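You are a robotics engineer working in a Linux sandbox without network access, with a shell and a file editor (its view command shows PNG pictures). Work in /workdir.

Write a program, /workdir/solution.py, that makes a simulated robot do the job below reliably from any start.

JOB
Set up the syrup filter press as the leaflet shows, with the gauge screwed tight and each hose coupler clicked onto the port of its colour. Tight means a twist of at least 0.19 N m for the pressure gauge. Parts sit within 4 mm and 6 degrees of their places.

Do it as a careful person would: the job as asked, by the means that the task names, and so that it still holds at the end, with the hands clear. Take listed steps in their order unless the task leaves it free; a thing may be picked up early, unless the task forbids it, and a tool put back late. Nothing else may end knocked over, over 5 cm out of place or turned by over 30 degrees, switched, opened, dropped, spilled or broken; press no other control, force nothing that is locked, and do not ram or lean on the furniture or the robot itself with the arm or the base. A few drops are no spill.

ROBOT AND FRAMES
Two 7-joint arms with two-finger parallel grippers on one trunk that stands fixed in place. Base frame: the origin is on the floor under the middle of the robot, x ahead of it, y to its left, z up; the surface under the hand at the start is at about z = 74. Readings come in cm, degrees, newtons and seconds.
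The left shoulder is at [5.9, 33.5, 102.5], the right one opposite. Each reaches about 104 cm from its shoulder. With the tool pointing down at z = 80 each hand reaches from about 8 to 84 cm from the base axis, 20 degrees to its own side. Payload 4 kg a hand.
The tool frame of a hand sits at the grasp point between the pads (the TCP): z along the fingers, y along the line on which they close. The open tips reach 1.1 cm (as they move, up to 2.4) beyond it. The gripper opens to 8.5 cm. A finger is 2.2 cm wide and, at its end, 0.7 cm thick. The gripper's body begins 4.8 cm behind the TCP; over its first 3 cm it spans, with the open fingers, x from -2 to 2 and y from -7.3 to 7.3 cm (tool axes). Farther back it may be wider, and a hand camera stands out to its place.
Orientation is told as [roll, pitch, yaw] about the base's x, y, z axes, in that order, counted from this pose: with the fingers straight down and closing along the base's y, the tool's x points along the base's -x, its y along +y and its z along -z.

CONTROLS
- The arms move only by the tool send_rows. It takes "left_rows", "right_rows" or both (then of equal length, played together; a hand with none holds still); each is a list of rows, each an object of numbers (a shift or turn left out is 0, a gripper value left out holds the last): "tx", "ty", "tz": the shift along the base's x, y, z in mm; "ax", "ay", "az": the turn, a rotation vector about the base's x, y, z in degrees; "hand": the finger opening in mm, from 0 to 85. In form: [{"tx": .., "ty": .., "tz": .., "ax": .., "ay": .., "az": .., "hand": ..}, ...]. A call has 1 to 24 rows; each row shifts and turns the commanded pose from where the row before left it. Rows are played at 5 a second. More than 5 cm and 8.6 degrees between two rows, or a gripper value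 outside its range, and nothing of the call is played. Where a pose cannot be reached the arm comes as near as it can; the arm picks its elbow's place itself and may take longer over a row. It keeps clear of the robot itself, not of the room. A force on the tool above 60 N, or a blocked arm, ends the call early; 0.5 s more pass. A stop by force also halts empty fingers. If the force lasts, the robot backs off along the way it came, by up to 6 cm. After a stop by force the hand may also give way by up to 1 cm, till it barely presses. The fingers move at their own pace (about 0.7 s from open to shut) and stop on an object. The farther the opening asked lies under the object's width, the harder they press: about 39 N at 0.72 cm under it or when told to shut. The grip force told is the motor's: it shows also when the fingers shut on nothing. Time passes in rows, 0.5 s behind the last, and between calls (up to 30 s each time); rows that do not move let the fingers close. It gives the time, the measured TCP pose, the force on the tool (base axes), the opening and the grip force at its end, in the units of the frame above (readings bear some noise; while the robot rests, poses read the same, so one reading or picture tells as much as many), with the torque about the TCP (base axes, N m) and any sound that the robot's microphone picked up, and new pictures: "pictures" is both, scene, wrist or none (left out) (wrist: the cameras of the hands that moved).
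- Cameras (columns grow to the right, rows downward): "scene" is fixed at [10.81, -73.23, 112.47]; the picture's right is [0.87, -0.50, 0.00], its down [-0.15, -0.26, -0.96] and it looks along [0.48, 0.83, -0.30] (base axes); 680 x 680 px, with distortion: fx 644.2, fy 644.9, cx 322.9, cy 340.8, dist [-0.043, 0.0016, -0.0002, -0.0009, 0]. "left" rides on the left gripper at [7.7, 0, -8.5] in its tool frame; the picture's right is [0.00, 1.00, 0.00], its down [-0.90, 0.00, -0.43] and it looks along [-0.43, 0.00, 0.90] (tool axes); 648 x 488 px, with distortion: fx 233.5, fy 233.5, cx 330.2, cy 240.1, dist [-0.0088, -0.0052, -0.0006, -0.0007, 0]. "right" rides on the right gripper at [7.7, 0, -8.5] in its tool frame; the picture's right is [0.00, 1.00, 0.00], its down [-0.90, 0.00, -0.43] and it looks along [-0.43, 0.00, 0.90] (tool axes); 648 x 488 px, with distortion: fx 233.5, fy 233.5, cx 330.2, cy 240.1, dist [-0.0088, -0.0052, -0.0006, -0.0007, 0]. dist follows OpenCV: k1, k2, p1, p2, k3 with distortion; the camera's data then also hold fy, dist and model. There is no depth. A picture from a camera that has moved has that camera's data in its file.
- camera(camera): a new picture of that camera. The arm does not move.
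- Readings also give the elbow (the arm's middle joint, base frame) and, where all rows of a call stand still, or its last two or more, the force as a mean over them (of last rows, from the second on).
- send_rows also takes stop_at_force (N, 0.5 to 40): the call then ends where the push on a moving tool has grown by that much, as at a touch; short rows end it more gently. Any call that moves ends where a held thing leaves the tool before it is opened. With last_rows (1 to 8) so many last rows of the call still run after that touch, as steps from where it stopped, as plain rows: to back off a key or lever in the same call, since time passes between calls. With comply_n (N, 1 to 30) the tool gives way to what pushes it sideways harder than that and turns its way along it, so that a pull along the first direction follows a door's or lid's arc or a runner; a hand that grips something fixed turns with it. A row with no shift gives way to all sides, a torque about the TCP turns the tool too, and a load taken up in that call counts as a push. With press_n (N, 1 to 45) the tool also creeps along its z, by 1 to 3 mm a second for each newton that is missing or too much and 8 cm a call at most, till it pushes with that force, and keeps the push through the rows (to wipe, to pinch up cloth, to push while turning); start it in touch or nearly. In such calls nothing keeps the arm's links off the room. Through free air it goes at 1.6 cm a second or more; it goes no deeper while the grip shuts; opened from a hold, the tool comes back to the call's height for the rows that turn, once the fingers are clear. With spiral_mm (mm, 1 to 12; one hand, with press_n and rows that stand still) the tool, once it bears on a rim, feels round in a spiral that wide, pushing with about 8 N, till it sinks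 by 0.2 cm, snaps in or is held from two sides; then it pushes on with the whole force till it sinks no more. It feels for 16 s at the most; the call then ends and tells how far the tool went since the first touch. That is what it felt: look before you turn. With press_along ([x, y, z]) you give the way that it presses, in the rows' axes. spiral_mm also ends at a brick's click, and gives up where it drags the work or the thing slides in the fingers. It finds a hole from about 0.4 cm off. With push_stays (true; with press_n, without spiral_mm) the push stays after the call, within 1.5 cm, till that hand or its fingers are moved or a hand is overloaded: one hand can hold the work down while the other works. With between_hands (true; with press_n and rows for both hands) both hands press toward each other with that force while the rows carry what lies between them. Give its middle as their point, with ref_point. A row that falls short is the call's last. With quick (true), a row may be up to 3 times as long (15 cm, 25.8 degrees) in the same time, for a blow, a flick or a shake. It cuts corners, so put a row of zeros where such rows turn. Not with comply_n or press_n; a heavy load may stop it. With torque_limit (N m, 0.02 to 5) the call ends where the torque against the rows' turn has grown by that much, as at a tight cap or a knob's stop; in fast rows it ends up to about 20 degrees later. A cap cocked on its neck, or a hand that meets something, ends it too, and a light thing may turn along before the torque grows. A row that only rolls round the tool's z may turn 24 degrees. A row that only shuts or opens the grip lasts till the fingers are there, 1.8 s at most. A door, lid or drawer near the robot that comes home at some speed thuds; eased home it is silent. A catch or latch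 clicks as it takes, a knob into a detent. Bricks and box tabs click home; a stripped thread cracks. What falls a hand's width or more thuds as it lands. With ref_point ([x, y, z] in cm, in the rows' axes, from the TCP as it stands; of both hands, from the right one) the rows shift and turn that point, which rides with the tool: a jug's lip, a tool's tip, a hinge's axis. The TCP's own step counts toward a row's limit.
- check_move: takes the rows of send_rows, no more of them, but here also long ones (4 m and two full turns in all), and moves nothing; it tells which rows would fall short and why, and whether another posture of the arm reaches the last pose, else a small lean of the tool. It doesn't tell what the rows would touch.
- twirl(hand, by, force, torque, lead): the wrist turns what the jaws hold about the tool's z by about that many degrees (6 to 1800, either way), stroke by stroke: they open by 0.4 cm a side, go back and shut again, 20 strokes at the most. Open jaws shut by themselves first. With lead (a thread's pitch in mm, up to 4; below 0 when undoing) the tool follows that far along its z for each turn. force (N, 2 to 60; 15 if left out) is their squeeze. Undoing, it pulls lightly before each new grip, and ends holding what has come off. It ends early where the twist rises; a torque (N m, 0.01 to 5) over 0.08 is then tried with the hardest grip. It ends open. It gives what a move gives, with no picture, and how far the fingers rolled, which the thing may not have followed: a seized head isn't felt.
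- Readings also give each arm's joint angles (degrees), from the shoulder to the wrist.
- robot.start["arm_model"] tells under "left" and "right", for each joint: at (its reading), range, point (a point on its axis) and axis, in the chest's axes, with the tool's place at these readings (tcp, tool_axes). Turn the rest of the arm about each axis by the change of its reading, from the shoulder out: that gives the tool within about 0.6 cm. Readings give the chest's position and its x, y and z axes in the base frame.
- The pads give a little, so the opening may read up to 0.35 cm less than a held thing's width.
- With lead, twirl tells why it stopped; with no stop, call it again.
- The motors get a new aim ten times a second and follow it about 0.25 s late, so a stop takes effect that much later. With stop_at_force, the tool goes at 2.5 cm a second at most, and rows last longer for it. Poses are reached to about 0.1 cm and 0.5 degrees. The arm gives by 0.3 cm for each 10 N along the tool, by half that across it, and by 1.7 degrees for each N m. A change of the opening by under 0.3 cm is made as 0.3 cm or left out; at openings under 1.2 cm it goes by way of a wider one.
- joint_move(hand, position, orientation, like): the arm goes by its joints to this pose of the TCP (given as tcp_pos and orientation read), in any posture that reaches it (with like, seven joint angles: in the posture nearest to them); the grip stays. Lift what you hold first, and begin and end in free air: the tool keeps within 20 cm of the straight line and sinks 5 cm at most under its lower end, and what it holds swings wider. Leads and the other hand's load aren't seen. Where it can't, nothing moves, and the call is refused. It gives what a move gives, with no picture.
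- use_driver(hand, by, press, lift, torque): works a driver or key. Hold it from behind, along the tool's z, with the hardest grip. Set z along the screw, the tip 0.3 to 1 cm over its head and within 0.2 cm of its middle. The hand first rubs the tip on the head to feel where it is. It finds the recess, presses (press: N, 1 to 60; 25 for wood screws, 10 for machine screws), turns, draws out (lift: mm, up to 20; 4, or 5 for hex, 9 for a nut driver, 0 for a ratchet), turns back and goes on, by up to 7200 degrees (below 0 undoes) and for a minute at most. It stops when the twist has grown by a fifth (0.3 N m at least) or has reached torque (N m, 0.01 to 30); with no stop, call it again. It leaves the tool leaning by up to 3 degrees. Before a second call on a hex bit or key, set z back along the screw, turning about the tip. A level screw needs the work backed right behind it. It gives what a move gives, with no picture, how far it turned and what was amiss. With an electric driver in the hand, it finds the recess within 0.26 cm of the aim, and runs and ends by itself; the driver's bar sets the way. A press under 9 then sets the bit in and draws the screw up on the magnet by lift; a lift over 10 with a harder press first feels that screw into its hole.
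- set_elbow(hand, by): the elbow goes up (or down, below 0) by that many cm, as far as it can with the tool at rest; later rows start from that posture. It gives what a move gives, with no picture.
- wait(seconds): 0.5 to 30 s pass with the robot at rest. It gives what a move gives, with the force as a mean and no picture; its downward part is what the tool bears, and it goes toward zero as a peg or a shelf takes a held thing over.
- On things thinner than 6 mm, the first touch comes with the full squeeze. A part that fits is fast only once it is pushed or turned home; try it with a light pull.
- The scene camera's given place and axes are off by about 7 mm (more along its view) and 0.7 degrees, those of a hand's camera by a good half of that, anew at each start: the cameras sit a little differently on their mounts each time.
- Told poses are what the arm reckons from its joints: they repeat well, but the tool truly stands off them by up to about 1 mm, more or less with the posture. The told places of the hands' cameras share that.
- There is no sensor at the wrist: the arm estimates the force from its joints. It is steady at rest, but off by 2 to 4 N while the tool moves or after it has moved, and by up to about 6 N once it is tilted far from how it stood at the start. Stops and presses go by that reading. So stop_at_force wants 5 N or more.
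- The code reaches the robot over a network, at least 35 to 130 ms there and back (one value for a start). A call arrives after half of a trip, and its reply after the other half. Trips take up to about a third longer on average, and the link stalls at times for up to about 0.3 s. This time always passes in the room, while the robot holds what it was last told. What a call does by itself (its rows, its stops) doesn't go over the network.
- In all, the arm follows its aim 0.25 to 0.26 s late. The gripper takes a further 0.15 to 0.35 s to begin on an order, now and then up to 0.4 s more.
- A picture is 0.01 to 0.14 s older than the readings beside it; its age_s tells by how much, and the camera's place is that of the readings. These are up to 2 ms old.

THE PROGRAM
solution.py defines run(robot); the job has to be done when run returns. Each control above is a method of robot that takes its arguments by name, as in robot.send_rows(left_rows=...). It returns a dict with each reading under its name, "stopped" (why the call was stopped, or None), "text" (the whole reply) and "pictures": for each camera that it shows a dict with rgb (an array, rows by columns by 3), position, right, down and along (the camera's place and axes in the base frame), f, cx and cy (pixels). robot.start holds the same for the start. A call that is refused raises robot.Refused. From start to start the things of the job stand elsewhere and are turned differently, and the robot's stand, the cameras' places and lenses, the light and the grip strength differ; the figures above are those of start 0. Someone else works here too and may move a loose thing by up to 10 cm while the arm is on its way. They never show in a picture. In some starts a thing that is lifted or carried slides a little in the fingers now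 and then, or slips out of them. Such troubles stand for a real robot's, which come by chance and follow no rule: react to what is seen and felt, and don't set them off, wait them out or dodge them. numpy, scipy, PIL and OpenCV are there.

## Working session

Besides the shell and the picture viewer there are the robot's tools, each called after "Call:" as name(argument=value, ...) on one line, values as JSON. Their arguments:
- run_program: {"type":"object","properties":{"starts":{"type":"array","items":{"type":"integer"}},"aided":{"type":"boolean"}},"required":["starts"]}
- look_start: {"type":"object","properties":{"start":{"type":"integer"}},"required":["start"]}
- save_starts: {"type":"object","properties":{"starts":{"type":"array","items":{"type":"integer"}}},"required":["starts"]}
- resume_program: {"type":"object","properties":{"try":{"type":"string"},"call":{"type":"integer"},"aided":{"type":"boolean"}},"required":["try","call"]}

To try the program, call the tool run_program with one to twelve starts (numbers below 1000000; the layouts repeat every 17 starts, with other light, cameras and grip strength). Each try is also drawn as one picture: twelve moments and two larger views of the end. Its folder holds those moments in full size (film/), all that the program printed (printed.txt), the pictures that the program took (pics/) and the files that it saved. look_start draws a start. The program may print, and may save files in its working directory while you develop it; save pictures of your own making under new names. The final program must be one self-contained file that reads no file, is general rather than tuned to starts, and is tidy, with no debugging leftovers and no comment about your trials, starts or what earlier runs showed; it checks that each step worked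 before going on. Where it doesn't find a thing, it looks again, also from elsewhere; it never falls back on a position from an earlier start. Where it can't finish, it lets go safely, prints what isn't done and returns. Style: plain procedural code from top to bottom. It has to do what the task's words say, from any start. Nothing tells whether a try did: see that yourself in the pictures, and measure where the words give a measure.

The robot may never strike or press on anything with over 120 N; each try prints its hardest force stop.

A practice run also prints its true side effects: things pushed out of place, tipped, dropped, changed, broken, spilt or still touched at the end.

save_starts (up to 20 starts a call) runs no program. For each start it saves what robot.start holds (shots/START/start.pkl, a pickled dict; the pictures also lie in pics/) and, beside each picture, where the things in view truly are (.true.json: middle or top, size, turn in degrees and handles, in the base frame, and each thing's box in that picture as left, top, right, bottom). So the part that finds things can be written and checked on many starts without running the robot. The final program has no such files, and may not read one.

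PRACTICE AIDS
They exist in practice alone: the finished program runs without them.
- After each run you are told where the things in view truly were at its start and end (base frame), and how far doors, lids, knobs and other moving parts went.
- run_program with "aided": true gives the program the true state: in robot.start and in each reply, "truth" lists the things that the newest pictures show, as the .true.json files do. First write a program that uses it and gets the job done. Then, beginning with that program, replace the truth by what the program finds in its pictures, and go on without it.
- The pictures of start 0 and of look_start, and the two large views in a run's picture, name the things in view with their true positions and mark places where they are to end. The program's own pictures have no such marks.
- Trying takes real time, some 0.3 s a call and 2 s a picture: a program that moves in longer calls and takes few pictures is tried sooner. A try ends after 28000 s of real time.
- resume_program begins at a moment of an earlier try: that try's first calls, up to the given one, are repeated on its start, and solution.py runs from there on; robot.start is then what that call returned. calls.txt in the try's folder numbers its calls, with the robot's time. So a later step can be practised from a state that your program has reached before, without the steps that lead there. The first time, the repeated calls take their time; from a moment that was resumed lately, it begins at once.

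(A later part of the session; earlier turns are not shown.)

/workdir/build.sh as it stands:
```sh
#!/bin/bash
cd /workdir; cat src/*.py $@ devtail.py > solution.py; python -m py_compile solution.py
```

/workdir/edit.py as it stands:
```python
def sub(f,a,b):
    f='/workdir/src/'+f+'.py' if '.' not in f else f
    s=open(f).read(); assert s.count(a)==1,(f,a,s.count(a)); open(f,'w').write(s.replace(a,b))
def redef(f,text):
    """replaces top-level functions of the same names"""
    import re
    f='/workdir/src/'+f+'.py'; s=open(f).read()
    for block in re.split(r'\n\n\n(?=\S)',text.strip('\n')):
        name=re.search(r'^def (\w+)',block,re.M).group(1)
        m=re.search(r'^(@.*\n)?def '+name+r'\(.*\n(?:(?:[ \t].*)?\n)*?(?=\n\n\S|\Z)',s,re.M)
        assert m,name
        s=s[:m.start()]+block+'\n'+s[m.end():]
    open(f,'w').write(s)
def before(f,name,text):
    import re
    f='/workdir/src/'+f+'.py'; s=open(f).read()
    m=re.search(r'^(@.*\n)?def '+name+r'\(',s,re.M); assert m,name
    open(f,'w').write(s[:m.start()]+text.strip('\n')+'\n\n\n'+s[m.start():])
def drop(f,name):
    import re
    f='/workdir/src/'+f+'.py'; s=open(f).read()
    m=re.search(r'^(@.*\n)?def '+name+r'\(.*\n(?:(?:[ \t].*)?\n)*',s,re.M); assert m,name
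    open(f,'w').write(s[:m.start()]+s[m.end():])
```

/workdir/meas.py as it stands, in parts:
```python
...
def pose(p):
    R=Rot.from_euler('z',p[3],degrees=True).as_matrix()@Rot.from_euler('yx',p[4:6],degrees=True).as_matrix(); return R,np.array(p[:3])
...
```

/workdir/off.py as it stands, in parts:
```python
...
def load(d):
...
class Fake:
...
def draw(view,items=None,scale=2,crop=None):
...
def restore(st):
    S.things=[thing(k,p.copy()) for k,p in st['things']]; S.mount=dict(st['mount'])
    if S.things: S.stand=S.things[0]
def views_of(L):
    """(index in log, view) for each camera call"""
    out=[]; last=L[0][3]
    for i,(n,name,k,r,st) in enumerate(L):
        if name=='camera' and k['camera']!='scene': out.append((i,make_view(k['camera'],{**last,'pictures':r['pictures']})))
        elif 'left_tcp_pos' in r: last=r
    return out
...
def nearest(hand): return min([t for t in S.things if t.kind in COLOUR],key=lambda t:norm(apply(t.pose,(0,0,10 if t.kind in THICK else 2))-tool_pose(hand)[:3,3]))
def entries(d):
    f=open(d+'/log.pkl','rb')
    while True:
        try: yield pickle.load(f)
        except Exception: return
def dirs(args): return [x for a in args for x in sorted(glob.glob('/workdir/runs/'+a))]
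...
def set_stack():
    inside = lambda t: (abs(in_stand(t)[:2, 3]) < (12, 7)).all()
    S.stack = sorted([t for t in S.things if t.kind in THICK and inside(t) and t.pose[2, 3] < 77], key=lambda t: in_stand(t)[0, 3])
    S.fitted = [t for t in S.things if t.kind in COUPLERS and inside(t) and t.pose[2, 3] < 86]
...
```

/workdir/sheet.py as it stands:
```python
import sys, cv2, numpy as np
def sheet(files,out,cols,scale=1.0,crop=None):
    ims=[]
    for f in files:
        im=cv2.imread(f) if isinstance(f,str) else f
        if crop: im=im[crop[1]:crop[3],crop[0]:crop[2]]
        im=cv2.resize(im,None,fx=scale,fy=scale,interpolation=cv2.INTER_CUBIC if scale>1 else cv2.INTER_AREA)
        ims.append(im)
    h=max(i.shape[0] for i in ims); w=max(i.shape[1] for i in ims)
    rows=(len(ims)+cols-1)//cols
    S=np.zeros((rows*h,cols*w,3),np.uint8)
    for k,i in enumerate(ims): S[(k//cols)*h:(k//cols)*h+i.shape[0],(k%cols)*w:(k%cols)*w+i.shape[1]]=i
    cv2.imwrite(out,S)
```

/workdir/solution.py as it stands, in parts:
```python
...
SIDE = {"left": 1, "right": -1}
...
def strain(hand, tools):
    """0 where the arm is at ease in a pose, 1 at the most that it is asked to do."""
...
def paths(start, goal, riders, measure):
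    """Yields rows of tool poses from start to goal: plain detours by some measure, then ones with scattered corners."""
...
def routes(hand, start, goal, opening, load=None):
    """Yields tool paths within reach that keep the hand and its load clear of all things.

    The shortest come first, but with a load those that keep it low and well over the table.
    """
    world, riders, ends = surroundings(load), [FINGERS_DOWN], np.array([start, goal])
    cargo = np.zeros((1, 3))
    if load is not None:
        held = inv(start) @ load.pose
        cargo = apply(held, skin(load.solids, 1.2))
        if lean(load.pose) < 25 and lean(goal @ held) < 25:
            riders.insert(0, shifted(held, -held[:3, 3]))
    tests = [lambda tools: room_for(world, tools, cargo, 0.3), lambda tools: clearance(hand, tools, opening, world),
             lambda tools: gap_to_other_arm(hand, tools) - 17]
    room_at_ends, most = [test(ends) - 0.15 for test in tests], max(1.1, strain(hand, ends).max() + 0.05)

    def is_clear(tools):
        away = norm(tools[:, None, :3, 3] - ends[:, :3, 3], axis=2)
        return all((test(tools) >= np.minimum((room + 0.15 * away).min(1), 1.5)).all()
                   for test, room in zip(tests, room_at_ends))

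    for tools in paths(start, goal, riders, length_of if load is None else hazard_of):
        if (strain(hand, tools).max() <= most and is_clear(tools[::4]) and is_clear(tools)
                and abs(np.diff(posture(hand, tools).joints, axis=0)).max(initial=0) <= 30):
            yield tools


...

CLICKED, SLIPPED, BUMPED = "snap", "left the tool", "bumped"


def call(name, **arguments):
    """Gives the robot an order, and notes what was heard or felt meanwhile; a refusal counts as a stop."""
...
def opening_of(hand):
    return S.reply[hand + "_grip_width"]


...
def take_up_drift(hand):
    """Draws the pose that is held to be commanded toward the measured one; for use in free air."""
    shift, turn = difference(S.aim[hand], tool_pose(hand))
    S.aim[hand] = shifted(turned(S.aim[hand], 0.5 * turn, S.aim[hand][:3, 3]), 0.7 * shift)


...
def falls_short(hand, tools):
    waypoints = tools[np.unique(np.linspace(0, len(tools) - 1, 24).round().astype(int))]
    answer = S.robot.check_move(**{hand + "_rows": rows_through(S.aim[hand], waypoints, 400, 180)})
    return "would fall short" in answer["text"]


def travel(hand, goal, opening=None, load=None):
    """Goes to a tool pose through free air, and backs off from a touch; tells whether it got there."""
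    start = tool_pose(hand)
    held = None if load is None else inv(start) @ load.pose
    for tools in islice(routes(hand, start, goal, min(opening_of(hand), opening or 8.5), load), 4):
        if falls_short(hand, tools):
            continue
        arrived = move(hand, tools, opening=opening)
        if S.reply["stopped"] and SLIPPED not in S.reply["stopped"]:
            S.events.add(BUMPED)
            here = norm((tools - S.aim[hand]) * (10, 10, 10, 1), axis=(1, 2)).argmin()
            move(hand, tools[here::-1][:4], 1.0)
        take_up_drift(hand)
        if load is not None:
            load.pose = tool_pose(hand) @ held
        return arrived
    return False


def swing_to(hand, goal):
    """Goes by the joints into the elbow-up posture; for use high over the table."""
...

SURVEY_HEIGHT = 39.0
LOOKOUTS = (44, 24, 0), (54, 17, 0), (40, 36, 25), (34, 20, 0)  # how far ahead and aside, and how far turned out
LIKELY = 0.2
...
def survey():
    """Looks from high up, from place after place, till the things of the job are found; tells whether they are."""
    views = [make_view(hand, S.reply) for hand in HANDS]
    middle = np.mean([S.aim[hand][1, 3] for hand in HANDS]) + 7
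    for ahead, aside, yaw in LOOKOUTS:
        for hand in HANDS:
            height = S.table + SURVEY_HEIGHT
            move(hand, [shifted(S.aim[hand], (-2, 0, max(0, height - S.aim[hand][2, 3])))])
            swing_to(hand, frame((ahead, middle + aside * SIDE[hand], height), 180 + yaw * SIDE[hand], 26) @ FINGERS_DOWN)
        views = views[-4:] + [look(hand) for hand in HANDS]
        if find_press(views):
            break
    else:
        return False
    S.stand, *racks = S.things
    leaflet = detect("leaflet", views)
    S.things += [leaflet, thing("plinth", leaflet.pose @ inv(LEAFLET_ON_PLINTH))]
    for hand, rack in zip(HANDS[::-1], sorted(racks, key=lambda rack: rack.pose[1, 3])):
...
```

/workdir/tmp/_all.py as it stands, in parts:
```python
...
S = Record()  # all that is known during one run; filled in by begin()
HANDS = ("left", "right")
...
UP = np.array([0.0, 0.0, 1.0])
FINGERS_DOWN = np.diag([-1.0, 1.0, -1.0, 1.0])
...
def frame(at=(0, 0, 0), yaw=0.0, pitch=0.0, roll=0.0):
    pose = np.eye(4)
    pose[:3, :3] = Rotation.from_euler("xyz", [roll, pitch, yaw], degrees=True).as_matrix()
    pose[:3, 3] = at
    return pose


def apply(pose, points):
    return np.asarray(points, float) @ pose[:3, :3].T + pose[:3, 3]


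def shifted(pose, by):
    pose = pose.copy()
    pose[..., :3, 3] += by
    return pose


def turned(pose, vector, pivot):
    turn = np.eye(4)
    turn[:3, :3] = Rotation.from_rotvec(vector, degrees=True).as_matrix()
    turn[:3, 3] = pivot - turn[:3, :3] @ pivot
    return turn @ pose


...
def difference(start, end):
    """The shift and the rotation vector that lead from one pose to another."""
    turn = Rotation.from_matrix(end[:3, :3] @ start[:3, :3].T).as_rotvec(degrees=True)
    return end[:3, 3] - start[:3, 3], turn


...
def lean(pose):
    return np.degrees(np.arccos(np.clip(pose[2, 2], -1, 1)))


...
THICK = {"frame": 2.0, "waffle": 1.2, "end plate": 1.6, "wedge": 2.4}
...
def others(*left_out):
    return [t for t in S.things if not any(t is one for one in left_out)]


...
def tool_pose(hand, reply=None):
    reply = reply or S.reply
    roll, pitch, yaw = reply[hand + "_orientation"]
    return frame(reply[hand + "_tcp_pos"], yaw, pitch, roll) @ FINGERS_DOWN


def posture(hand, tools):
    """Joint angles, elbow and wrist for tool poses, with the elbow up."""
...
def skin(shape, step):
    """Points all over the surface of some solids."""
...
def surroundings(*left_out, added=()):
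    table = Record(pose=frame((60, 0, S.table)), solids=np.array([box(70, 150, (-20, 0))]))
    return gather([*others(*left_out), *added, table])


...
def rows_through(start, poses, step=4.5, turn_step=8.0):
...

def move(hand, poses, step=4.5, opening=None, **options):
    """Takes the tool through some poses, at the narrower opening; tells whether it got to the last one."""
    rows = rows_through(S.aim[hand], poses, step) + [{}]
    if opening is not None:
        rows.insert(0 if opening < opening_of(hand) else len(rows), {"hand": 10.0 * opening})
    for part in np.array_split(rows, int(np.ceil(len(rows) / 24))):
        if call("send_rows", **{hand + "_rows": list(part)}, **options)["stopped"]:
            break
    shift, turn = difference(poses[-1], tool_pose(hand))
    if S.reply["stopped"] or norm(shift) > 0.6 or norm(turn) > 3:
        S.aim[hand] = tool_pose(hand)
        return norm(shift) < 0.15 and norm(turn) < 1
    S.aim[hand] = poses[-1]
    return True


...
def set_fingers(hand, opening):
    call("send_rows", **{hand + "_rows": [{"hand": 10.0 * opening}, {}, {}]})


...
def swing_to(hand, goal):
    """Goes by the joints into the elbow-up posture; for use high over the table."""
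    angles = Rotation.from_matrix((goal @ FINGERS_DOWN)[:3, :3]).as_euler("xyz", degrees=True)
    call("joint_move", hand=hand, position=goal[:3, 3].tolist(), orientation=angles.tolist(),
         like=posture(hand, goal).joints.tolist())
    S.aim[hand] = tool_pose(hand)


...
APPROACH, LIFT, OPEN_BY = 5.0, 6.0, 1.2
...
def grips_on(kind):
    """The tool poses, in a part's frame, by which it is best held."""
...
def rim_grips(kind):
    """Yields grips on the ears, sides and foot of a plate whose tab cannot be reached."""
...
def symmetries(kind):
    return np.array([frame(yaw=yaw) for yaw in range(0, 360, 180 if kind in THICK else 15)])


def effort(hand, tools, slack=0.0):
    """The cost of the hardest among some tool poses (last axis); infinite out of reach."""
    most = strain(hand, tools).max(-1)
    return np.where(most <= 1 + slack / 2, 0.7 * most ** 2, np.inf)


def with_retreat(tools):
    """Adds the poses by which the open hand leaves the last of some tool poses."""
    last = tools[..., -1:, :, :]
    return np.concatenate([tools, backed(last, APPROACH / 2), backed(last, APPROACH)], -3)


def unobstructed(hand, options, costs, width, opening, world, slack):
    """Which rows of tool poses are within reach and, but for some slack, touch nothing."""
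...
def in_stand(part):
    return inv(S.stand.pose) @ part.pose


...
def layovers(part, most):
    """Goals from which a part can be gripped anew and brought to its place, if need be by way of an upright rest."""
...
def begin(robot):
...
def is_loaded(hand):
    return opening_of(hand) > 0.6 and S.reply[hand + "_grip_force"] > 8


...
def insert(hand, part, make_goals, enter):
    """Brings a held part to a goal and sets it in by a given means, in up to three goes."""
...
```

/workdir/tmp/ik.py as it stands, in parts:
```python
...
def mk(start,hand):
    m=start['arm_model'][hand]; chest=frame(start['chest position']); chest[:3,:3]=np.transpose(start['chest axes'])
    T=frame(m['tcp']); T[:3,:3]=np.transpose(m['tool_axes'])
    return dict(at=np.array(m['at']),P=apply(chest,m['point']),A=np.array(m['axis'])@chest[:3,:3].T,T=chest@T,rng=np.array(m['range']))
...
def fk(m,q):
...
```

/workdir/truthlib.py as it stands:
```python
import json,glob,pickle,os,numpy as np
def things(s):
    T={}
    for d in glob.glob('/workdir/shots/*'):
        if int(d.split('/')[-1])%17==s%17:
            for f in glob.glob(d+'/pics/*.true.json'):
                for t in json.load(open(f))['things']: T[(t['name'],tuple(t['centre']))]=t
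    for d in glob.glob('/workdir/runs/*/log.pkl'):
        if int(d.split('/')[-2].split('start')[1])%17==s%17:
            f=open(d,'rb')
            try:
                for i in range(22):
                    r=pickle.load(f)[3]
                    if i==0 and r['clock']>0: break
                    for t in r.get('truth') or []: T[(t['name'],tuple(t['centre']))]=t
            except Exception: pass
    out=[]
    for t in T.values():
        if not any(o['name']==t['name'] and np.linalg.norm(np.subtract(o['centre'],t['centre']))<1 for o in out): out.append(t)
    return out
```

```bash
cd /workdir && grep -E '>>|NOTE' runs/022_start43/printed.txt | cut -c1-260
```

```text
>> -15 132.2 [ 27.  57.  94. 102. -55.  97.  13.] [ 15.73 -21.6  -16.03] [44.06, 43.13, 91.9] None
>> 30 135.2 [ -3.  26.  24. 101. -18.  65. -27.] [ 1.92 -4.64 -0.52] [44.1, 43.19, 91.92] None
>> 30 136.1 [ -3.  26.  24. 101. -18.  65. -27.] [ 1.93 -4.63 -0.52] [44.08, 43.18, 91.91] None
>> 30 136.9 [ -3.  26.  24. 101. -18.  65. -27.] [ 1.93 -4.63 -0.52] [44.08, 43.18, 91.91] None
>> 0.3 137.8 [ -3.  26.  24. 101. -18.  65. -27.] [ 1.93 -4.63 -0.52] [44.08, 43.18, 91.91] None
>> -4 139.9 [ 20.  36.  63. 102. -36.  75.  -7.] [  7.27 -14.04  -4.5 ] [44.06, 43.15, 91.9] None
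>> 30 142.4 [-13.  25.  10. 101. -12.  63. -33.] [ 0.7  -1.73 -0.12] [44.09, 43.2, 91.93] None
>> 30 143.3 [-13.  25.  11. 101. -12.  63. -33.] [ 0.7  -1.73 -0.12] [44.08, 43.19, 91.91] None
>> -2 145.3 [ 10.  30.  45. 102. -27.  69. -17.] [ 4.29 -9.32 -1.82] [44.07, 43.14, 91.93] None
>> 30 147.0 [ -6.  25.  20. 101. -16.  64. -29.] [ 1.49 -3.75 -0.3 ] [44.08, 43.16, 91.93] None
>> 30 147.8 [ -6.  25.  20. 101. -16.  64. -29.] [ 1.49 -3.74 -0.3 ] [44.08, 43.15, 91.93] None
>> -1 149.2 [  4.  27.  34. 101. -22.  66. -23.] [ 2.92 -6.7  -0.96] [44.06, 43.14, 91.92] None
>> 30 150.3 [ -3.  26.  24. 101. -18.  65. -27.] [ 1.87 -4.63 -0.5 ] [44.09, 43.15, 91.93] None
>> -0.5 151.2 [ -3.  26.  24. 101. -18.  65. -27.] [ 1.88 -4.74 -0.53] [44.08, 43.15, 91.93] None
>> 30 152.0 [ -3.  26.  24. 101. -18.  65. -27.] [ 1.88 -4.74 -0.53] [44.08, 43.15, 91.93] None
>> -0.3 152.9 [ -3.  26.  24. 101. -18.  65. -27.] [ 1.88 -4.74 -0.53] [44.08, 43.15, 91.93] None
>> 30 153.7 [ -3.  26.  24. 101. -18.  65. -27.] [ 1.88 -4.74 -0.53] [44.08, 43.15, 91.93] None
>> -7 156.1 [ 24.  42.  73. 102. -42.  80.  -1.] [  9.63 -16.92  -7.14] [44.05, 43.12, 91.97] None
>> 7 158.4 [ -0.  26.  28. 101. -20.  65. -25.] [ 2.36 -5.49 -0.65] [44.08, 43.16, 91.99] None
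>> 1 160.0 [-16.  25.   7. 101. -10.  63. -35.] [ 0.47 -0.9  -0.13] [44.08, 43.16, 91.98] None
>> 1 160.8 [-16.  25.   7. 101. -10.  63. -35.] [ 0.44 -0.92 -0.12] [44.07, 43.15, 91.97] None
```

```bash
cd /workdir && cat > tmp/elbow_test.py <<'E'

def run(robot):
    begin(robot); h = 'right'
    def e(tag):
        p = posture(h, tool_pose(h))
        print('>>', tag, S.reply['clock'], np.round(S.reply[h + '_joint angles']), p.joints.round(), S.reply[h + '_tcp_pos'], S.reply['stopped'])
    e('start')
    move(h, [shifted(S.aim[h], (0, 0, 113 - S.aim[h][2, 3]))]); e('up')
    swing_to(h, tool_pose(h)); e('in place')
    if S.reply[h + '_joint angles'][5] < 0:
        swing_to(h, frame((44, -24, 113), 180, 26) @ FINGERS_DOWN); e('lookout')
    if S.reply[h + '_joint angles'][5] < 0:
        swing_to(h, frame((60, -24, 113), 180, 60) @ FINGERS_DOWN); e('tilted')
E
./build.sh tmp/elbow_test.py
```

```text
(no output)
```

Call:
resume_program(try="020_start12", call=62)

```text
start 12: the program ran to its end; ended at 173 s after 3 calls; force stops 0; side effects: none; picture: runs/023_start12/film.png
truly, at the start (base frame, cm): filter press stand middle [67.9, 0.5, 87.5], turned -87.0 degrees; filter frame middle [69.2, 40.2, 80.6], turned -67.0 degrees; waffle plate middle [66.3, -23.5, 81.3], turned -66.0 degrees; filter frame middle [71.2, 35.6, 80.6], turned -67.0 degrees; waffle plate middle [68.3, -28.1, 81.3], turned -66.0 degrees; filter frame middle [73.2, 31.0, 80.6], turned -67.0 degrees; waffle plate middle [70.3, -32.7, 81.3], turned -66.0 degrees; filter frame middle [75.1, 26.4, 80.6], turned -67.0 degrees; end plate middle [67.3, 44.8, 81.3], turned -67.0 degrees; closing wedge middle [72.3, -37.3, 82.0], turned -66.0 degrees; pressure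 gauge middle [55.9, 19.4, 75.5], turned 122.0 degrees; hose coupler middle [80.8, -17.3, 75.1], turned 86.0 degrees; hose coupler middle [55.0, -2.5, 75.1], turned -44.0 degrees; slotted holder middle [69.3, -30.4, 76.5], turned -66.0 degrees
truly, at the end (base frame, cm): filter press stand middle [67.9, 0.5, 87.5], turned -87.0 degrees; filter frame middle [69.2, 40.2, 80.6], turned -67.0 degrees; waffle plate middle [66.3, -23.5, 81.3], turned -66.0 degrees; filter frame middle [71.2, 35.6, 80.6], turned -67.0 degrees; waffle plate middle [68.3, -28.1, 81.3], turned -66.0 degrees; filter frame middle [73.3, 31.0, 80.6], turned -67.0 degrees; waffle plate middle [70.3, -32.7, 81.3], turned -66.0 degrees; filter frame middle [67.7, 5.1, 81.8], turned -87.0 degrees; end plate middle [67.3, 44.8, 81.3], turned -67.0 degrees; closing wedge middle [72.3, -37.3, 82.0], turned -66.0 degrees; pressure gauge middle [55.9, 19.4, 75.5], turned 122.0 degrees; hose coupler middle [80.8, -17.3, 75.1], turned 86.0 degrees; hose coupler middle [55.0, -2.5, 75.1], turned -44.0 degrees; slotted holder middle [69.3, -30.4, 76.5], turned -66.0 degrees; press leaflet middle [92.0, -0.7, 95.3], turned -86.0 degrees
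```

```bash
cd /workdir && grep -E '>>|NOTE' runs/023_start12/printed.txt | cut -c1-360
```

```text
>> start 158.2 [  36.   37.   50.   90.  132.  -53. -126.] [ 6. 31.  0. 89. -9. 41. 24.] [64.32, -24.43, 93.87] None
>> up 160.0 [  36.   30.   58.   65.  142.  -81. -141.] [ 6. 24.  0. 63. -6. 73. 19.] [64.28, -24.29, 113.07] None
>> in place 172.6 [ 4. 24. -2. 63. -6. 73. 18.] [ 6. 24.  0. 63. -6. 73. 19.] [64.33, -24.3, 113.08] None
```

View /workdir/runs/023_start12/film.png

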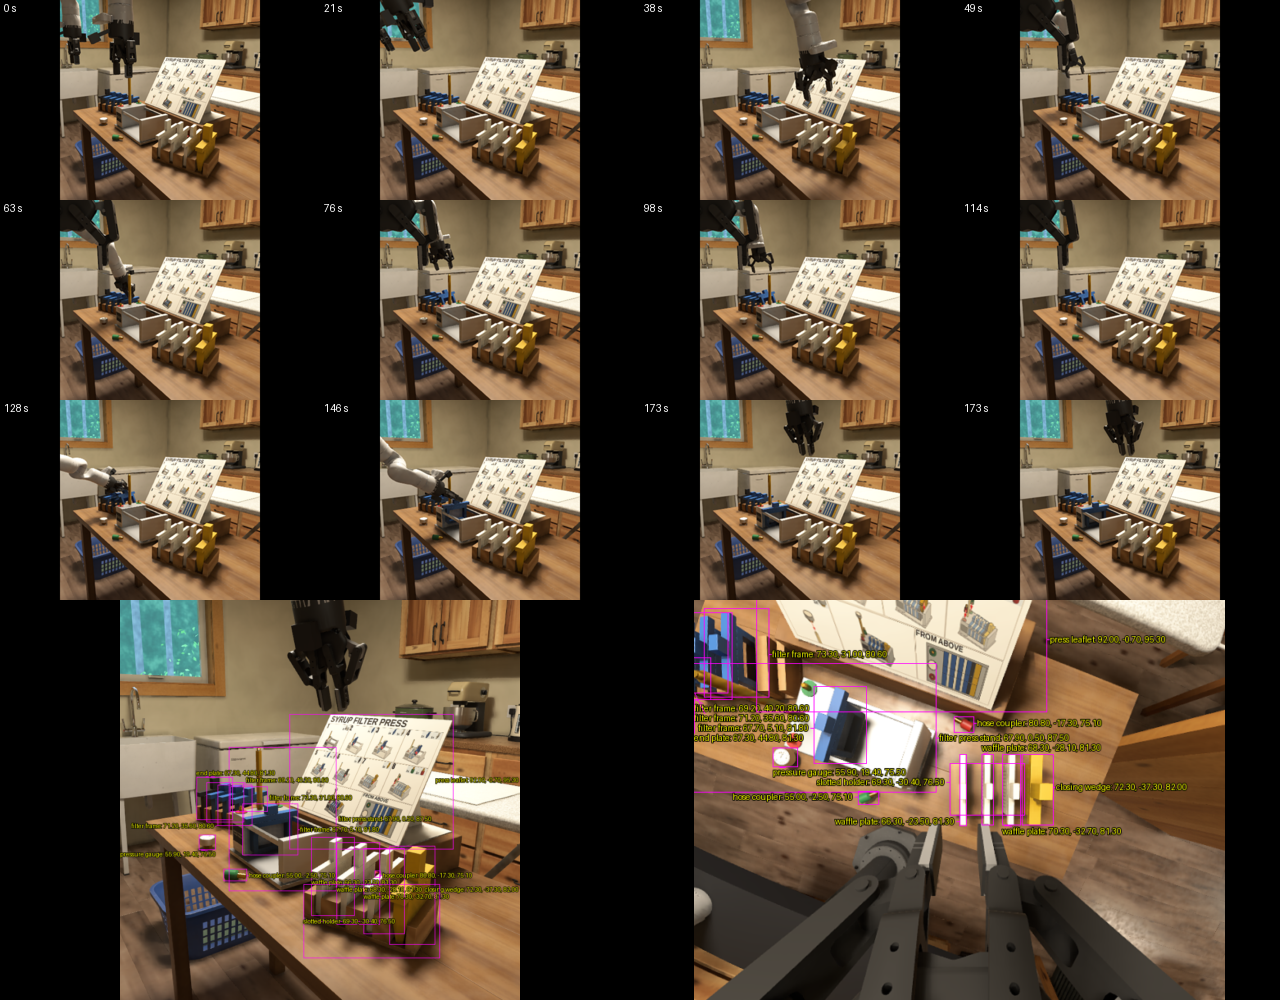

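```bash
cd /workdir && cat t_route.py && cp -r src tmp/src_020 && ./py - <<'E'
from edit import *
sub('c_arm','''    for tools in paths(start, goal, riders, length_of if load is None else hazard_of):
        if (strain(hand, tools).max() <= most and is_clear(tools[::4]) and is_clear(tools)
                and abs(np.diff(posture(hand, tools).joints, axis=0)).max(initial=0) <= 30):
            yield tools
''','''    for tools in paths(start, goal, riders, length_of if load is None else hazard_of):
        if strain(hand, tools).max() <= most and is_smooth(hand, tools) and is_clear(tools[::4]) and is_clear(tools):
            yield tools
''')
before('c_arm','routes','''def is_smooth(hand, tools):
    """Whether no joint jumps on a path, and the wrist stays bent enough not to flip over."""
    joints = posture(hand, tools).joints
    bend = joints[:, 5]
    return abs(np.diff(joints, axis=0)).max(initial=0) <= 30 and bend.min() >= min(28, bend[0], bend[-1]) - 3
''')
redef('c_arm','''def travel(hand, goal, opening=None, load=None):
    """Goes to a tool pose through free air, and backs off from a touch; tells whether it got there."""
    if load is None:
        untwist(hand)
    start, narrow = tool_pose(hand), min(opening_of(hand), opening or 8.5)
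    held = None if load is None else inv(start) @ load.pose
    for tools in islice(routes(hand, start, goal, narrow, load), 4):
        if falls_short(hand, tools):
            continue
        arrived = follow(hand, tools, opening)
        if S.reply["stopped"] and SLIPPED not in S.reply["stopped"]:
            S.events.add(BUMPED)
            here = norm((tools - S.aim[hand]) * (10, 10, 10, 1), axis=(1, 2)).argmin()
            move(hand, tools[here::-1][:4], 1.0)
        take_up_drift(hand)
        if load is not None:
            load.pose = tool_pose(hand) @ held
        return arrived
    return False
''')
drop('c_arm','swing_to')
before('c_arm','travel','''def rise_high(hand):
    move(hand, [shifted(S.aim[hand], (-1, 0, max(0, S.table + HIGH - S.aim[hand][2, 3])))])


def swing_to(hand, goal):
    """Goes by the joints into the elbow-up posture; for use high over the table."""
    angles = Rotation.from_matrix((goal @ FINGERS_DOWN)[:3, :3]).as_euler("xyz", degrees=True)
    call("joint_move", hand=hand, position=goal[:3, 3].tolist(), orientation=angles.tolist(),
         like=posture(hand, goal).joints.tolist())
    S.aim[hand] = tool_pose(hand)


def untwist(hand):
    """Takes an arm that has strayed far from the elbow-up posture back into it."""
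    joints = S.reply[hand + "_joint angles"]
    if abs(joints[2]) > 40 or joints[5] < 0:
        rise_high(hand)
        swing_to(hand, S.aim[hand])


def follow(hand, tools, opening):
    """Goes along a path in legs, since the elbow sinks as the forearm rolls and has to be raised again."""
    roll = np.cumsum(abs(np.diff(posture(hand, tools).joints[:, 4])))
    legs = np.split(tools, np.flatnonzero(np.diff(roll // 40)) + 1)
    for leg in legs:
        if not move(hand, leg, opening=opening if leg is legs[-1] or (opening or 9) < opening_of(hand) else None):
            return False
        if posture(hand, leg[-1]).elbow[2] - S.reply[hand + "_elbow"][2] > 0.8:
            call("set_elbow", hand=hand, by=30)
    return True
''')
sub('c_arm','''CLICKED, SLIPPED, BUMPED = "snap", "left the tool", "bumped"
''','''CLICKED, SLIPPED, BUMPED = "snap", "left the tool", "bumped"
HIGH = 39.0  # a height over the table that is clear of all things
''')
sub('e_steps','''SURVEY_HEIGHT = 39.0
''','')
sub('e_steps','''            height = S.table + SURVEY_HEIGHT
            move(hand, [shifted(S.aim[hand], (-2, 0, max(0, height - S.aim[hand][2, 3])))])
            swing_to(hand, frame((ahead, middle + aside * SIDE[hand], height), 180 + yaw * SIDE[hand], 26) @ FINGERS_DOWN)
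''','''            place = ahead, middle + aside * SIDE[hand], S.table + HIGH
            rise_high(hand)
            swing_to(hand, frame(place, 180 + yaw * SIDE[hand], 26) @ FINGERS_DOWN)
''')
sub('c_arm','(-1, 0, max(0, S.table + HIGH','(-2, 0, max(0, S.table + HIGH')
E
grep -n SURVEY_HEIGHT src/*.py *.py | grep -v solution.py
```

```text
"""replays the loaded travels of runs with the present route planner"""
from off import *
tot=[]
for d in dirs(sys.argv[1:]):
    E=[(n,name,k,{a:b for a,b in r.items() if a!='pictures'},st) for n,name,k,r,st in entries(d)]
    begin(Fake(E[0][3])); out=[]; ground=None
    for i,(n,name,k,r,st) in enumerate(E):
        if ground is None and len(st['things'])>12:
            restore(st); ground=cv2.convexHull(np.vstack([apply(t.pose, skin(t.solids, 30)) for t in S.things])[:,:2].astype(np.float32)); S.ground=ground
        h='left' if 'left_rows' in k else 'right'
        if name=='check_move' and i>2 and E[i-2][1]=='send_rows' and E[i-2][2].get(h+'_rows',[{}])[0].get('hand')==0 and E[i-1][3][h+'_grip_width']>0.6 and E[i-1][3][h+'_grip_force']>8:
            j=i+1
            while E[j][1]=='check_move': j+=1
            while E[j+1][1]=='send_rows': j+=1
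            if E[j][3]['stopped']: continue
            restore(st); S.reply=E[i-1][3]; load=nearest(h); t0=time.process_time()
            tools=next(routes(h,tool_pose(h),tool_pose(h,E[j][3]),opening_of(h),load),None); t=time.process_time()-t0
            if tools is None: out.append(load.kind[0]+':NONE'); continue
            dx=tools[:,0,3]-S.stand.pose[0,3]
            out.append(f"{load.kind[0]}:z{tools[:,2,3].max():.0f},x{dx.min():.0f}..{dx.max():.0f},n{len(tools)},{t:.1f}s"); tot.append((load.kind in THICK,tools[:,2,3].max(),len(tools),t))
    print(d.split('/')[-1],*out,flush=True)
tot=np.array(tot); print(tot[tot[:,0]>0].mean(0),tot[tot[:,0]==0].mean(0),tot.max(0))
```

```bash
cd /workdir && ./py - <<'E'
from edit import *
redef('c_arm','''def follow(hand, tools):
    """Goes along a path in legs, since the elbow sinks as the forearm rolls and has to be raised again."""
    roll = np.cumsum(abs(np.diff(posture(hand, tools).joints[:, 4])))
    for leg in np.split(tools, np.flatnonzero(np.diff(roll // 40)) + 1):
        if not move(hand, leg):
            return False
        if posture(hand, leg[-1]).elbow[2] - S.reply[hand + "_elbow"][2] > 0.8:
            call("set_elbow", hand=hand, by=30)
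    return True
''')
sub('c_arm','''        arrived = follow(hand, tools, opening)
''','''        if narrow < opening_of(hand) - 0.1:
            set_fingers(hand, narrow)
        arrived = follow(hand, tools)
        if arrived and opening and opening > narrow + 0.1:
            set_fingers(hand, opening)
''')
sub('c_arm','''def move(hand, poses, step=4.5, opening=None, **options):
    """Takes the tool through some poses, at the narrower opening; tells whether it got to the last one."""
    rows = rows_through(S.aim[hand], poses, step) + [{}]
    if opening is not None:
        rows.insert(0 if opening < opening_of(hand) else len(rows), {"hand": 10.0 * opening})
''','''def move(hand, poses, step=4.5, **options):
    """Takes the tool through some poses; tells whether it got to the last one."""
    rows = rows_through(S.aim[hand], poses, step) + [{}]
''')
E
cat > t_drift.py <<'E'
"""replans logged travels and simulates the least-step IK along them"""
import sys; sys.path.insert(0,'/workdir/tmp')
from ik import *
import off
def solve(m,q,T,q3=None):
    q=q.copy()
    for _ in range(3 if q3 is None else 25):
        C,J,_=fk(m,q); s,t=difference(C,T); Jp=np.linalg.pinv(J)
        q+=np.degrees(Jp@np.r_[s/100,np.radians(t)])
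        if q3 is not None:
            n=np.linalg.svd(J)[2][-1]; q+=n*np.clip((q3-q[2])/n[2],-8,8)
    return q
res=[]
for d in dirs(sys.argv[1:]):
    E=[(n,name,k,{a:b for a,b in r.items() if a!='pictures'},st) for n,name,k,r,st in entries(d)]
    begin(Fake(E[0][3])); ground=None; M={h:mk(E[0][3],h) for h in HANDS}; out=[]
    for i,(n,name,k,r,st) in enumerate(E[:-3]):
        if ground is None and len(st['things'])>12:
            restore(st); S.ground=ground=cv2.convexHull(np.vstack([apply(t.pose, skin(t.solids, 30)) for t in S.things])[:,:2].astype(np.float32))
        h='left' if 'left_rows' in k else 'right'
        if name=='check_move' and ground is not None and E[i+1][1]=='send_rows':
            restore(st); S.reply=[e[3] for e in E[:i] if 'left_tcp_pos' in e[3]][-1]
            T=tool_pose(h)
            for row in k[h+'_rows']: T=shifted(turned(T,np.array([row[a] for a in('ax','ay','az')]),T[:3,3]),np.array([row[a] for a in('tx','ty','tz')])/10)
            ends=posture(h,np.array([tool_pose(h),T])).joints
            if ends[:,5].min()>50 and abs(ends[:,4]).max()<30: continue
            load=nearest(h) if is_loaded(h) else None; t0=time.process_time()
            tools=next(routes(h,tool_pose(h),T,min(opening_of(h),4),load),None); t=time.process_time()-t0
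            if tools is None: out.append(f'#{n}:NONE{ends[:,4:6].round().tolist()}'); continue
            P=posture(h,tools); roll=np.r_[0,np.cumsum(abs(np.diff(P.joints[:,4])))]//40; worst=[]
            for q3 in (-22,22):
                q=solve(M[h],P.joints[0],tools[0],q3); Q=[];dev=[]
                for j,tool in enumerate(tools):
                    q=solve(M[h],q,tool); Q.append(q); el=fk(M[h],q)[2][3]; dev.append(norm(el-P.elbow[j]))
                    if j+1<len(tools) and roll[j+1]!=roll[j] and P.elbow[j,2]-el[2]>0.8: q=solve(M[h],q,tool,np.sign(q[2])*15)
                Q=np.array(Q); worst.append((Q[:,5].min(),Q[-1,5],abs(Q[:,2]).max(),max(dev)))
            w=np.array(worst); res.append((w[:,0].min(),w[:,1].min(),w[:,2].max(),w[:,3].max(),t))
            if res[-1][0]<5 or res[-1][3]>20 or t>8: out.append(f'#{n}:{np.round(res[-1]).tolist()}')
    print(d.split('/')[-1],*out,flush=True)
res=np.array(res); print(len(res),np.percentile(res,[0,5,50,95,100],axis=0))
E
(timeout 560 ./py t_drift.py '018*' > tmp/o1.txt &  timeout 560 ./py t_drift.py '020_start12' '020_start4' '019*' > tmp/o2.txt; wait); cat tmp/o1.txt tmp/o2.txt
```

```text
018_start31 #250:[73.0, 79.0, 70.0, 26.0, 0.0] #319:[31.0, 60.0, 101.0, 62.0, 0.0]
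018_start32
018_start33 #35:[53.0, 60.0, 80.0, 26.0, 0.0] #172:[36.0, 52.0, 73.0, 28.0, 0.0] #215:NONE[[-20.0, 78.0], [98.0, 27.0]]
018_start34 #194:[60.0, 60.0, 72.0, 21.0, 0.0] #249:[40.0, 40.0, 62.0, 20.0, 0.0]
018_start35 #212:[67.0, 83.0, 47.0, 24.0, 0.0] #248:[61.0, 90.0, 64.0, 22.0, 0.0] #271:[39.0, 39.0, 97.0, 39.0, 1.0]
018_start36
018_start37
018_start38 #294:[57.0, 63.0, 74.0, 24.0, 0.0]
018_start39
018_start40
018_start41 #325:[40.0, 41.0, 59.0, 22.0, 0.0]
018_start42 #245:[60.0, 72.0, 48.0, 23.0, 0.0]
320 [[ 18.47  19.58  22.     3.54   0.03]
 [ 27.98  32.8   22.51   5.01   0.03]
 [ 42.19  65.67  35.67   8.34   0.05]
 [ 73.48  88.5   60.95  17.62   0.52]
 [ 83.39  95.49 101.08  61.66   5.98]]
020_start12
020_start4 #173:[33.0, 74.0, 65.0, 23.0, 0.0] #457:[53.0, 57.0, 69.0, 23.0, 0.0]
019_start33 #35:[53.0, 60.0, 80.0, 26.0, 0.0]
019_start43 #224:[43.0, 65.0, 68.0, 23.0, 0.0]
019_start44 #212:[57.0, 68.0, 79.0, 29.0, 0.0] #237:[41.0, 41.0, 75.0, 25.0, 0.0]
019_start45 #219:[47.0, 83.0, 111.0, 31.0, 2.0]
019_start46
019_start47
019_start49 #278:[28.0, 37.0, 126.0, 59.0, 0.0]
019_start50 #35:[54.0, 60.0, 79.0, 26.0, 0.0]
175 [[  7.06  24.72  22.     4.17   0.03]
 [ 27.58  34.51  22.08   5.1    0.03]
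 [ 44.52  59.38  33.8    7.74   0.05]
 [ 66.9   85.15  68.72  20.09   0.52]
 [ 79.83 101.68 126.33  58.95   7.16]]
```

```bash
cd /workdir && ./py - <<'E'
from edit import *
sub('c_arm','''since the elbow sinks as the forearm rolls and has to be raised again."""
    roll = np.cumsum(abs(np.diff(posture(hand, tools).joints[:, 4])))
''','''since the elbow sinks as the arm's joints roll and has to be raised again."""
    roll = np.cumsum(abs(np.diff(posture(hand, tools).joints, axis=0)) @ (0.3, 0, 0, 0, 1, 0, 0.4))
''')
E
sed -i 's/np.cumsum(abs(np.diff(P.joints\[:,4\])))/np.cumsum(abs(np.diff(P.joints,axis=0))@(0.3,0,0,0,1,0,0.4))/' t_drift.py
(timeout 560 ./py t_drift.py '018*' > tmp/o1.txt &  timeout 560 ./py t_drift.py '020_start12' '020_start4' '019*' > tmp/o2.txt; wait); cat tmp/o1.txt tmp/o2.txt
```

```text
018_start31
018_start32
018_start33 #215:NONE[[-20.0, 78.0], [98.0, 27.0]]
018_start34
018_start35 #212:[67.0, 83.0, 45.0, 22.0, 0.0]
018_start36
018_start37
018_start38
018_start39
018_start40
018_start41
018_start42
320 [[18.47 19.58 22.    3.54  0.03]
 [28.01 32.81 22.51  5.01  0.03]
 [42.35 67.75 33.73  7.84  0.05]
 [73.5  88.57 58.24 12.37  0.53]
 [83.39 95.49 73.12 21.86  5.97]]
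020_start12
020_start4 #173:[33.0, 74.0, 59.0, 22.0, 0.0]
019_start33
019_start43
019_start44
019_start45
019_start46
019_start47
019_start49 #278:[35.0, 37.0, 104.0, 61.0, 0.0]
019_start50
175 [[ 17.58  17.58  22.     4.17   0.03]
 [ 28.48  34.63  22.08   5.1    0.03]
 [ 44.51  57.87  31.4    7.59   0.05]
 [ 67.21  86.38  58.9   12.95   0.53]
 [ 79.83 101.68 104.4   60.97   6.93]]
```

```bash
cd /workdir && for r in 1 3 9; do echo == $r; ./pr 020_start$r 'located|AGAIN|PLAN|DROP|Not done|INJECT' 170 | tail -32 | awk '!s[substr($0,1,40)]++' | tail -8; done; cat t_flat.py; cat tmp/inject.py
```

```text
== 1
located frame [ 40.27  22.79  74.99  89.33 -11.85 -97.4 ] edge 0.73 col 0.84 err [ 0.07 -0.01 -0.01] true yaw 93.0 tilt 90
located frame [ 40.27  22.81  74.99  88.77 -11.75 -97.48] edge 0.73 col 0.78 err [ 0.07  0.01 -0.01] true yaw 93.0 tilt 90
located frame [ 40.25  22.79  74.97  88.71 -11.79 -97.48] edge 0.74 col 0.77 err [ 0.05 -0.01 -0.03] true yaw 93.0 tilt 90
located frame [ 40.26  22.78  74.96  88.98 -11.76 -97.55] edge 0.73 col 0.79 err [ 0.06 -0.02 -0.04] true yaw 93.0 tilt 90
located frame [ 40.25  22.78  74.96  88.92 -11.77 -97.56] edge 0.73 col 0.86 err [ 0.05 -0.02 -0.04] true yaw 93.0 tilt 90
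located frame [ 40.25  22.78  75.    89.09 -11.83 -97.47] edge 0.73 col 0.77 err [ 0.05 -0.02  0.  ] true yaw 93.0 tilt 90
located frame [ 40.24  22.78  74.99  89.04 -11.87 -97.42] edge 0.73 col 0.91 err [ 0.04 -0.02 -0.01] true yaw 93.0 tilt 90
Not done: frame, waffle, frame, end plate, wedge, red coupler, green coupler, gauge
== 3
located frame [ 41.62  32.68  75.   -50.71  72.96  35.05] edge 0.75 col 0.85 err [ 0.02 -0.02 -0.  ] true yaw 45.0 tilt 90
located frame [ 41.63  32.67  74.96 -50.5   72.71  35.04] edge 0.73 col 1.0 err [ 0.03 -0.03 -0.04] true yaw 45.0 tilt 90
located frame [ 41.61  32.67  74.93 -50.73  73.14  34.89] edge 0.75 col 0.7 err [ 0.01 -0.03 -0.07] true yaw 45.0 tilt 90
located frame [ 41.64  32.68  74.92 -50.55  72.8   35.09] edge 0.73 col 0.94 err [ 0.04 -0.02 -0.08] true yaw 45.0 tilt 90
located frame [ 41.64  32.67  74.93 -50.66  72.91  34.92] edge 0.76 col 0.69 err [ 0.04 -0.03 -0.07] true yaw 45.0 tilt 90
located frame [ 41.63  32.67  74.93 -50.78  72.91  35.14] edge 0.73 col 0.94 err [ 0.03 -0.03 -0.07] true yaw 45.0 tilt 90
located frame [ 41.61  32.66  74.96 -50.79  73.21  34.89] edge 0.75 col 0.7 err [ 0.01 -0.04 -0.04] true yaw 45.0 tilt 90
Not done: frame, waffle, frame, end plate, wedge, red coupler, green coupler, gauge
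== 9
located frame [ 47.91  26.8   75.73 -39.44  87.19  24.56] edge 0.66 col 1.0 err [-0.09  0.   -0.07] true yaw 24.0 tilt 98
located frame [ 47.94  26.8   75.83 -39.38  88.03  24.13] edge 0.68 col 1.0 err [-0.06  0.    0.03] true yaw 24.0 tilt 98
located frame [ 47.89  26.79  75.75 -39.51  87.15  24.67] edge 0.66 col 1.0 err [-0.11 -0.01 -0.05] true yaw 24.0 tilt 98
located frame [ 47.95  26.8   75.76 -38.83  87.01  23.78] edge 0.69 col 1.0 err [-0.05  0.   -0.04] true yaw 24.0 tilt 98
located frame [ 47.9   26.8   75.77 -39.59  87.55  24.67] edge 0.66 col 1.0 err [-0.1   0.   -0.03] true yaw 24.0 tilt 98
located frame [ 47.93  26.8   75.78 -39.23  87.61  24.08] edge 0.68 col 1.0 err [-0.07 -0.   -0.02] true yaw 24.0 tilt 98
located frame [ 47.9   26.8   75.72 -39.45  87.33  24.45] edge 0.65 col 1.0 err [-0.1  -0.   -0.08] true yaw 24.0 tilt 98
Not done: frame, waffle, frame, waffle, frame, waffle, frame, end plate, wedge, red coupler, green coupler, gauge
"""plans for plates lying flat anywhere"""
from off import *
rng=np.random.default_rng(int(sys.argv[1])); ok=0
for trial in range(int(sys.argv[2])):
    s=int(rng.integers(17)); truth_world(s); n=int(rng.integers(9))
    S.ground=cv2.convexHull(np.vstack([apply(t.pose, skin(t.solids, 30)) for t in S.things])[:,:2].astype(np.float32))
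    for i,k in enumerate(STACK[:n+1]):
        p=min([t for t in others(*S.stack) if t.kind==k],key=lambda t:norm(t.pose[:3,3]-S.stand.pose[:3,3]))
        if i<n: p.pose=seat_of(p); S.stack.append(p)
    while True:
        at=S.stand.pose[:3,3]+(rng.uniform(-16,20),rng.uniform(0,1.3)*(p.slot[1,3]-S.stand.pose[1,3]),0)
        p.pose=shifted(grounded(p.kind,frame(yaw=rng.uniform(0,360),pitch=90)),at)
        if room_for(gather(others(p)),p.pose[None],skin(p.solids,1.0))[0]>0: break
    t0=time.time(); pl=next(plans(p,goals_for(p)),None); out=[describe(pl) if pl else '-']
    if not pl or pl.cost>4:
        G=layovers(p,3.8); pl=next(plans(p,G,grips=[*grips_on(p.kind),*rim_grips(p.kind)]),None); out+=[len(G),describe(pl) if pl else 'NONE']
        if pl: out+=[pl.goal.way[-1][:3,3].round(),lean(pl.goal.way[-1]).round(),round(pl.goal.cost,1)]
    print(s,n,p.kind,at.round(),'tab to',heading(p.pose[:3,2]).round(),*out,round(time.time()-t0),flush=True)


import sys as _sys
_call = call
DROPS = Record(chance=0.45, left=4, random=None, kinds=None)
def call(name, **k):
    """opens the fingers on the way, to practise finding a fallen part"""
    f = _sys._getframe(2); hand = 'left' if 'left_rows' in k else 'right'
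    if DROPS.random is None: DROPS.random = np.random.default_rng(int(np.asarray(S.robot.start['pictures']['left']['rgb']).sum()))
    load = f.f_locals.get('load') if f.f_code.co_name == 'travel' else None
    if name == 'send_rows' and load is not None and DROPS.left and len(k[hand + '_rows']) > 5 and not getattr(load, 'dropped', 0) and (DROPS.kinds is None or load.kind in DROPS.kinds) and DROPS.random.random() < DROPS.chance:
        rows = [dict(r) for r in k[hand + '_rows']]; at = int(DROPS.random.integers(2, len(rows) - 2)); DROPS.left -= 1; load.dropped = 1
        rows[at]['hand'] = 10 * opening_of(hand) + 8
        _call(name, **{hand + '_rows': rows[:at + 3]})
        _call(name, **{hand + '_rows': [{'hand': 0.0}, {}]})
        print('DROPPED', load.kind, at, len(rows), S.reply[hand + '_tcp_pos'])
        S.reply = {**S.reply, 'stopped': 'the held thing left the tool'}; S.events.add(SLIPPED)
        return S.reply
    return _call(name, **k)
```

```bash
cd /workdir && cat >> off.py <<'E'
def full_state(d,i=None):
    """S at call i (the last if None), with ground and slots; returns log"""
    L=load(d); i=len(L)-2 if i is None else i
    begin(Fake(L[0][3])); first=[e[4] for e in L if len(e[4]['things'])>12][0]; restore(first)
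    ground=cv2.convexHull(np.vstack([apply(t.pose, skin(t.solids, 30)) for t in S.things])[:,:2].astype(np.float32)); was=S.things
    restore(L[min(i+1,len(L)-1)][4]); S.ground=ground
    S.reply=[e[3] for e in L[:i+1] if 'left_tcp_pos' in e[3]][-1]; S.aim={h:tool_pose(h) for h in HANDS}
    set_stack(); S.stack=[t for t in S.stack if lean(t.pose)<10]
    for t in others(*S.stack):
        if t.kind in THICK and lean(t.pose)>10:
            free=[w for w in was if w.kind==t.kind and all(norm(w.pose[:3,3]-o.pose[:3,3])>1 for o in S.things if o.kind==t.kind)]
            t.slot=max(free,key=lambda w:norm(in_stand(w)[:3,3])).pose
    return L
E
./py - <<'E'
from off import *
ims=[]
for r in (1,3,9):
    L=full_state(f'020_start{r}'); V=views_of(L); ims.append(draw(V[-1][1],scale=1))
    p=[t for t in S.things if t.kind=='frame' and lean(t.pose)>10][0]
    G=layovers(p,3.8); print(r,p.pose[:3,3],p.pose[:3,2],[(g.way[-1][:3,3].round(),lean(g.way[-1]).round(),round(g.cost,1)) for g in G])
    world=surroundings(p)
    for gi,g in enumerate([*grips_on(p.kind),*rim_grips(p.kind)]):
        for h in HANDS:
            keys=with_retreat(np.array([shifted(p.pose, LIFT * UP), p.pose]) @ symmetries(p.kind)[:, None] @ g.tool)
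            ok=unobstructed(h,keys,effort(h,keys),g.width,g.opening,world,0)
            if len(ok): print('  ',gi,h,round(g.width,1),ok,g.tool[:3,3].round(1),keys[ok[0],1,:3,2])
sheet(ims,'tmp/s.png',3)
E
```

```text
1 [41.01 28.53 74.97] [-0.13 -0.99  0.  ] [(array([55., 38., 75.]), np.float64(0.0), np.float64(0.9)), (array([60., 35., 80.]), np.float64(78.0), np.float64(2.3)), (array([50., 40., 80.]), np.float64(77.0), np.float64(3.4)), (array([ 70., -24.,  75.]), np.float64(90.0), np.float64(2.3))]
   248 right 1.3 [1] [1.9 7.9 8.8] [ 0.5  -0.07 -0.86]
   251 right 1.3 [1] [1.9 7.6 8.8] [ 0.34 -0.05 -0.94]
   254 right 1.3 [1] [1.8 7.2 8.8] [ 0.17 -0.03 -0.98]
   257 right 1.3 [1] [1.6 6.8 8.8] [ 0. -0. -1.]
3 [36.85 29.35 74.86] [0.82 0.57 0.02] [(array([62., 34., 75.]), np.float64(0.0), np.float64(1.0)), (array([66., 31., 80.]), np.float64(78.0), np.float64(2.4)), (array([57., 36., 80.]), np.float64(77.0), np.float64(4.1)), (array([ 70., -30.,  75.]), np.float64(90.0), np.float64(2.4)), (array([ 67., -29.,  75.]), np.float64(90.0), np.float64(2.4))]
   0 left 3.0 [0] [-1.6  0.  10.8] [ 0.01  0.01 -1.  ]
   90 left 3.0 [1] [ 1.7  0.  11.2] [-0.13 -0.09 -0.99]
   95 left 3.0 [1] [ 1.6  0.  10.8] [ 0.01  0.01 -1.  ]
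   200 left 1.3 [0] [-1.6  6.8  8.8] [ 0.01  0.01 -1.  ]
   203 left 1.3 [0] [-1.8  7.2  8.8] [ 0.11 -0.13 -0.99]
   206 left 1.3 [0] [-1.9  7.6  8.8] [ 0.21 -0.27 -0.94]
   257 left 1.3 [1] [1.6 6.8 8.8] [ 0.01  0.01 -1.  ]
9 [42.64 24.42 76.31] [ 0.91  0.41 -0.1 ] [(array([41., 37., 75.]), np.float64(0.0), np.float64(0.9)), (array([46., 35., 80.]), np.float64(77.0), np.float64(1.1)), (array([36., 40., 80.]), np.float64(78.0), np.float64(3.5)), (array([31., -4., 75.]), np.float64(90.0), np.float64(2.7))]
```

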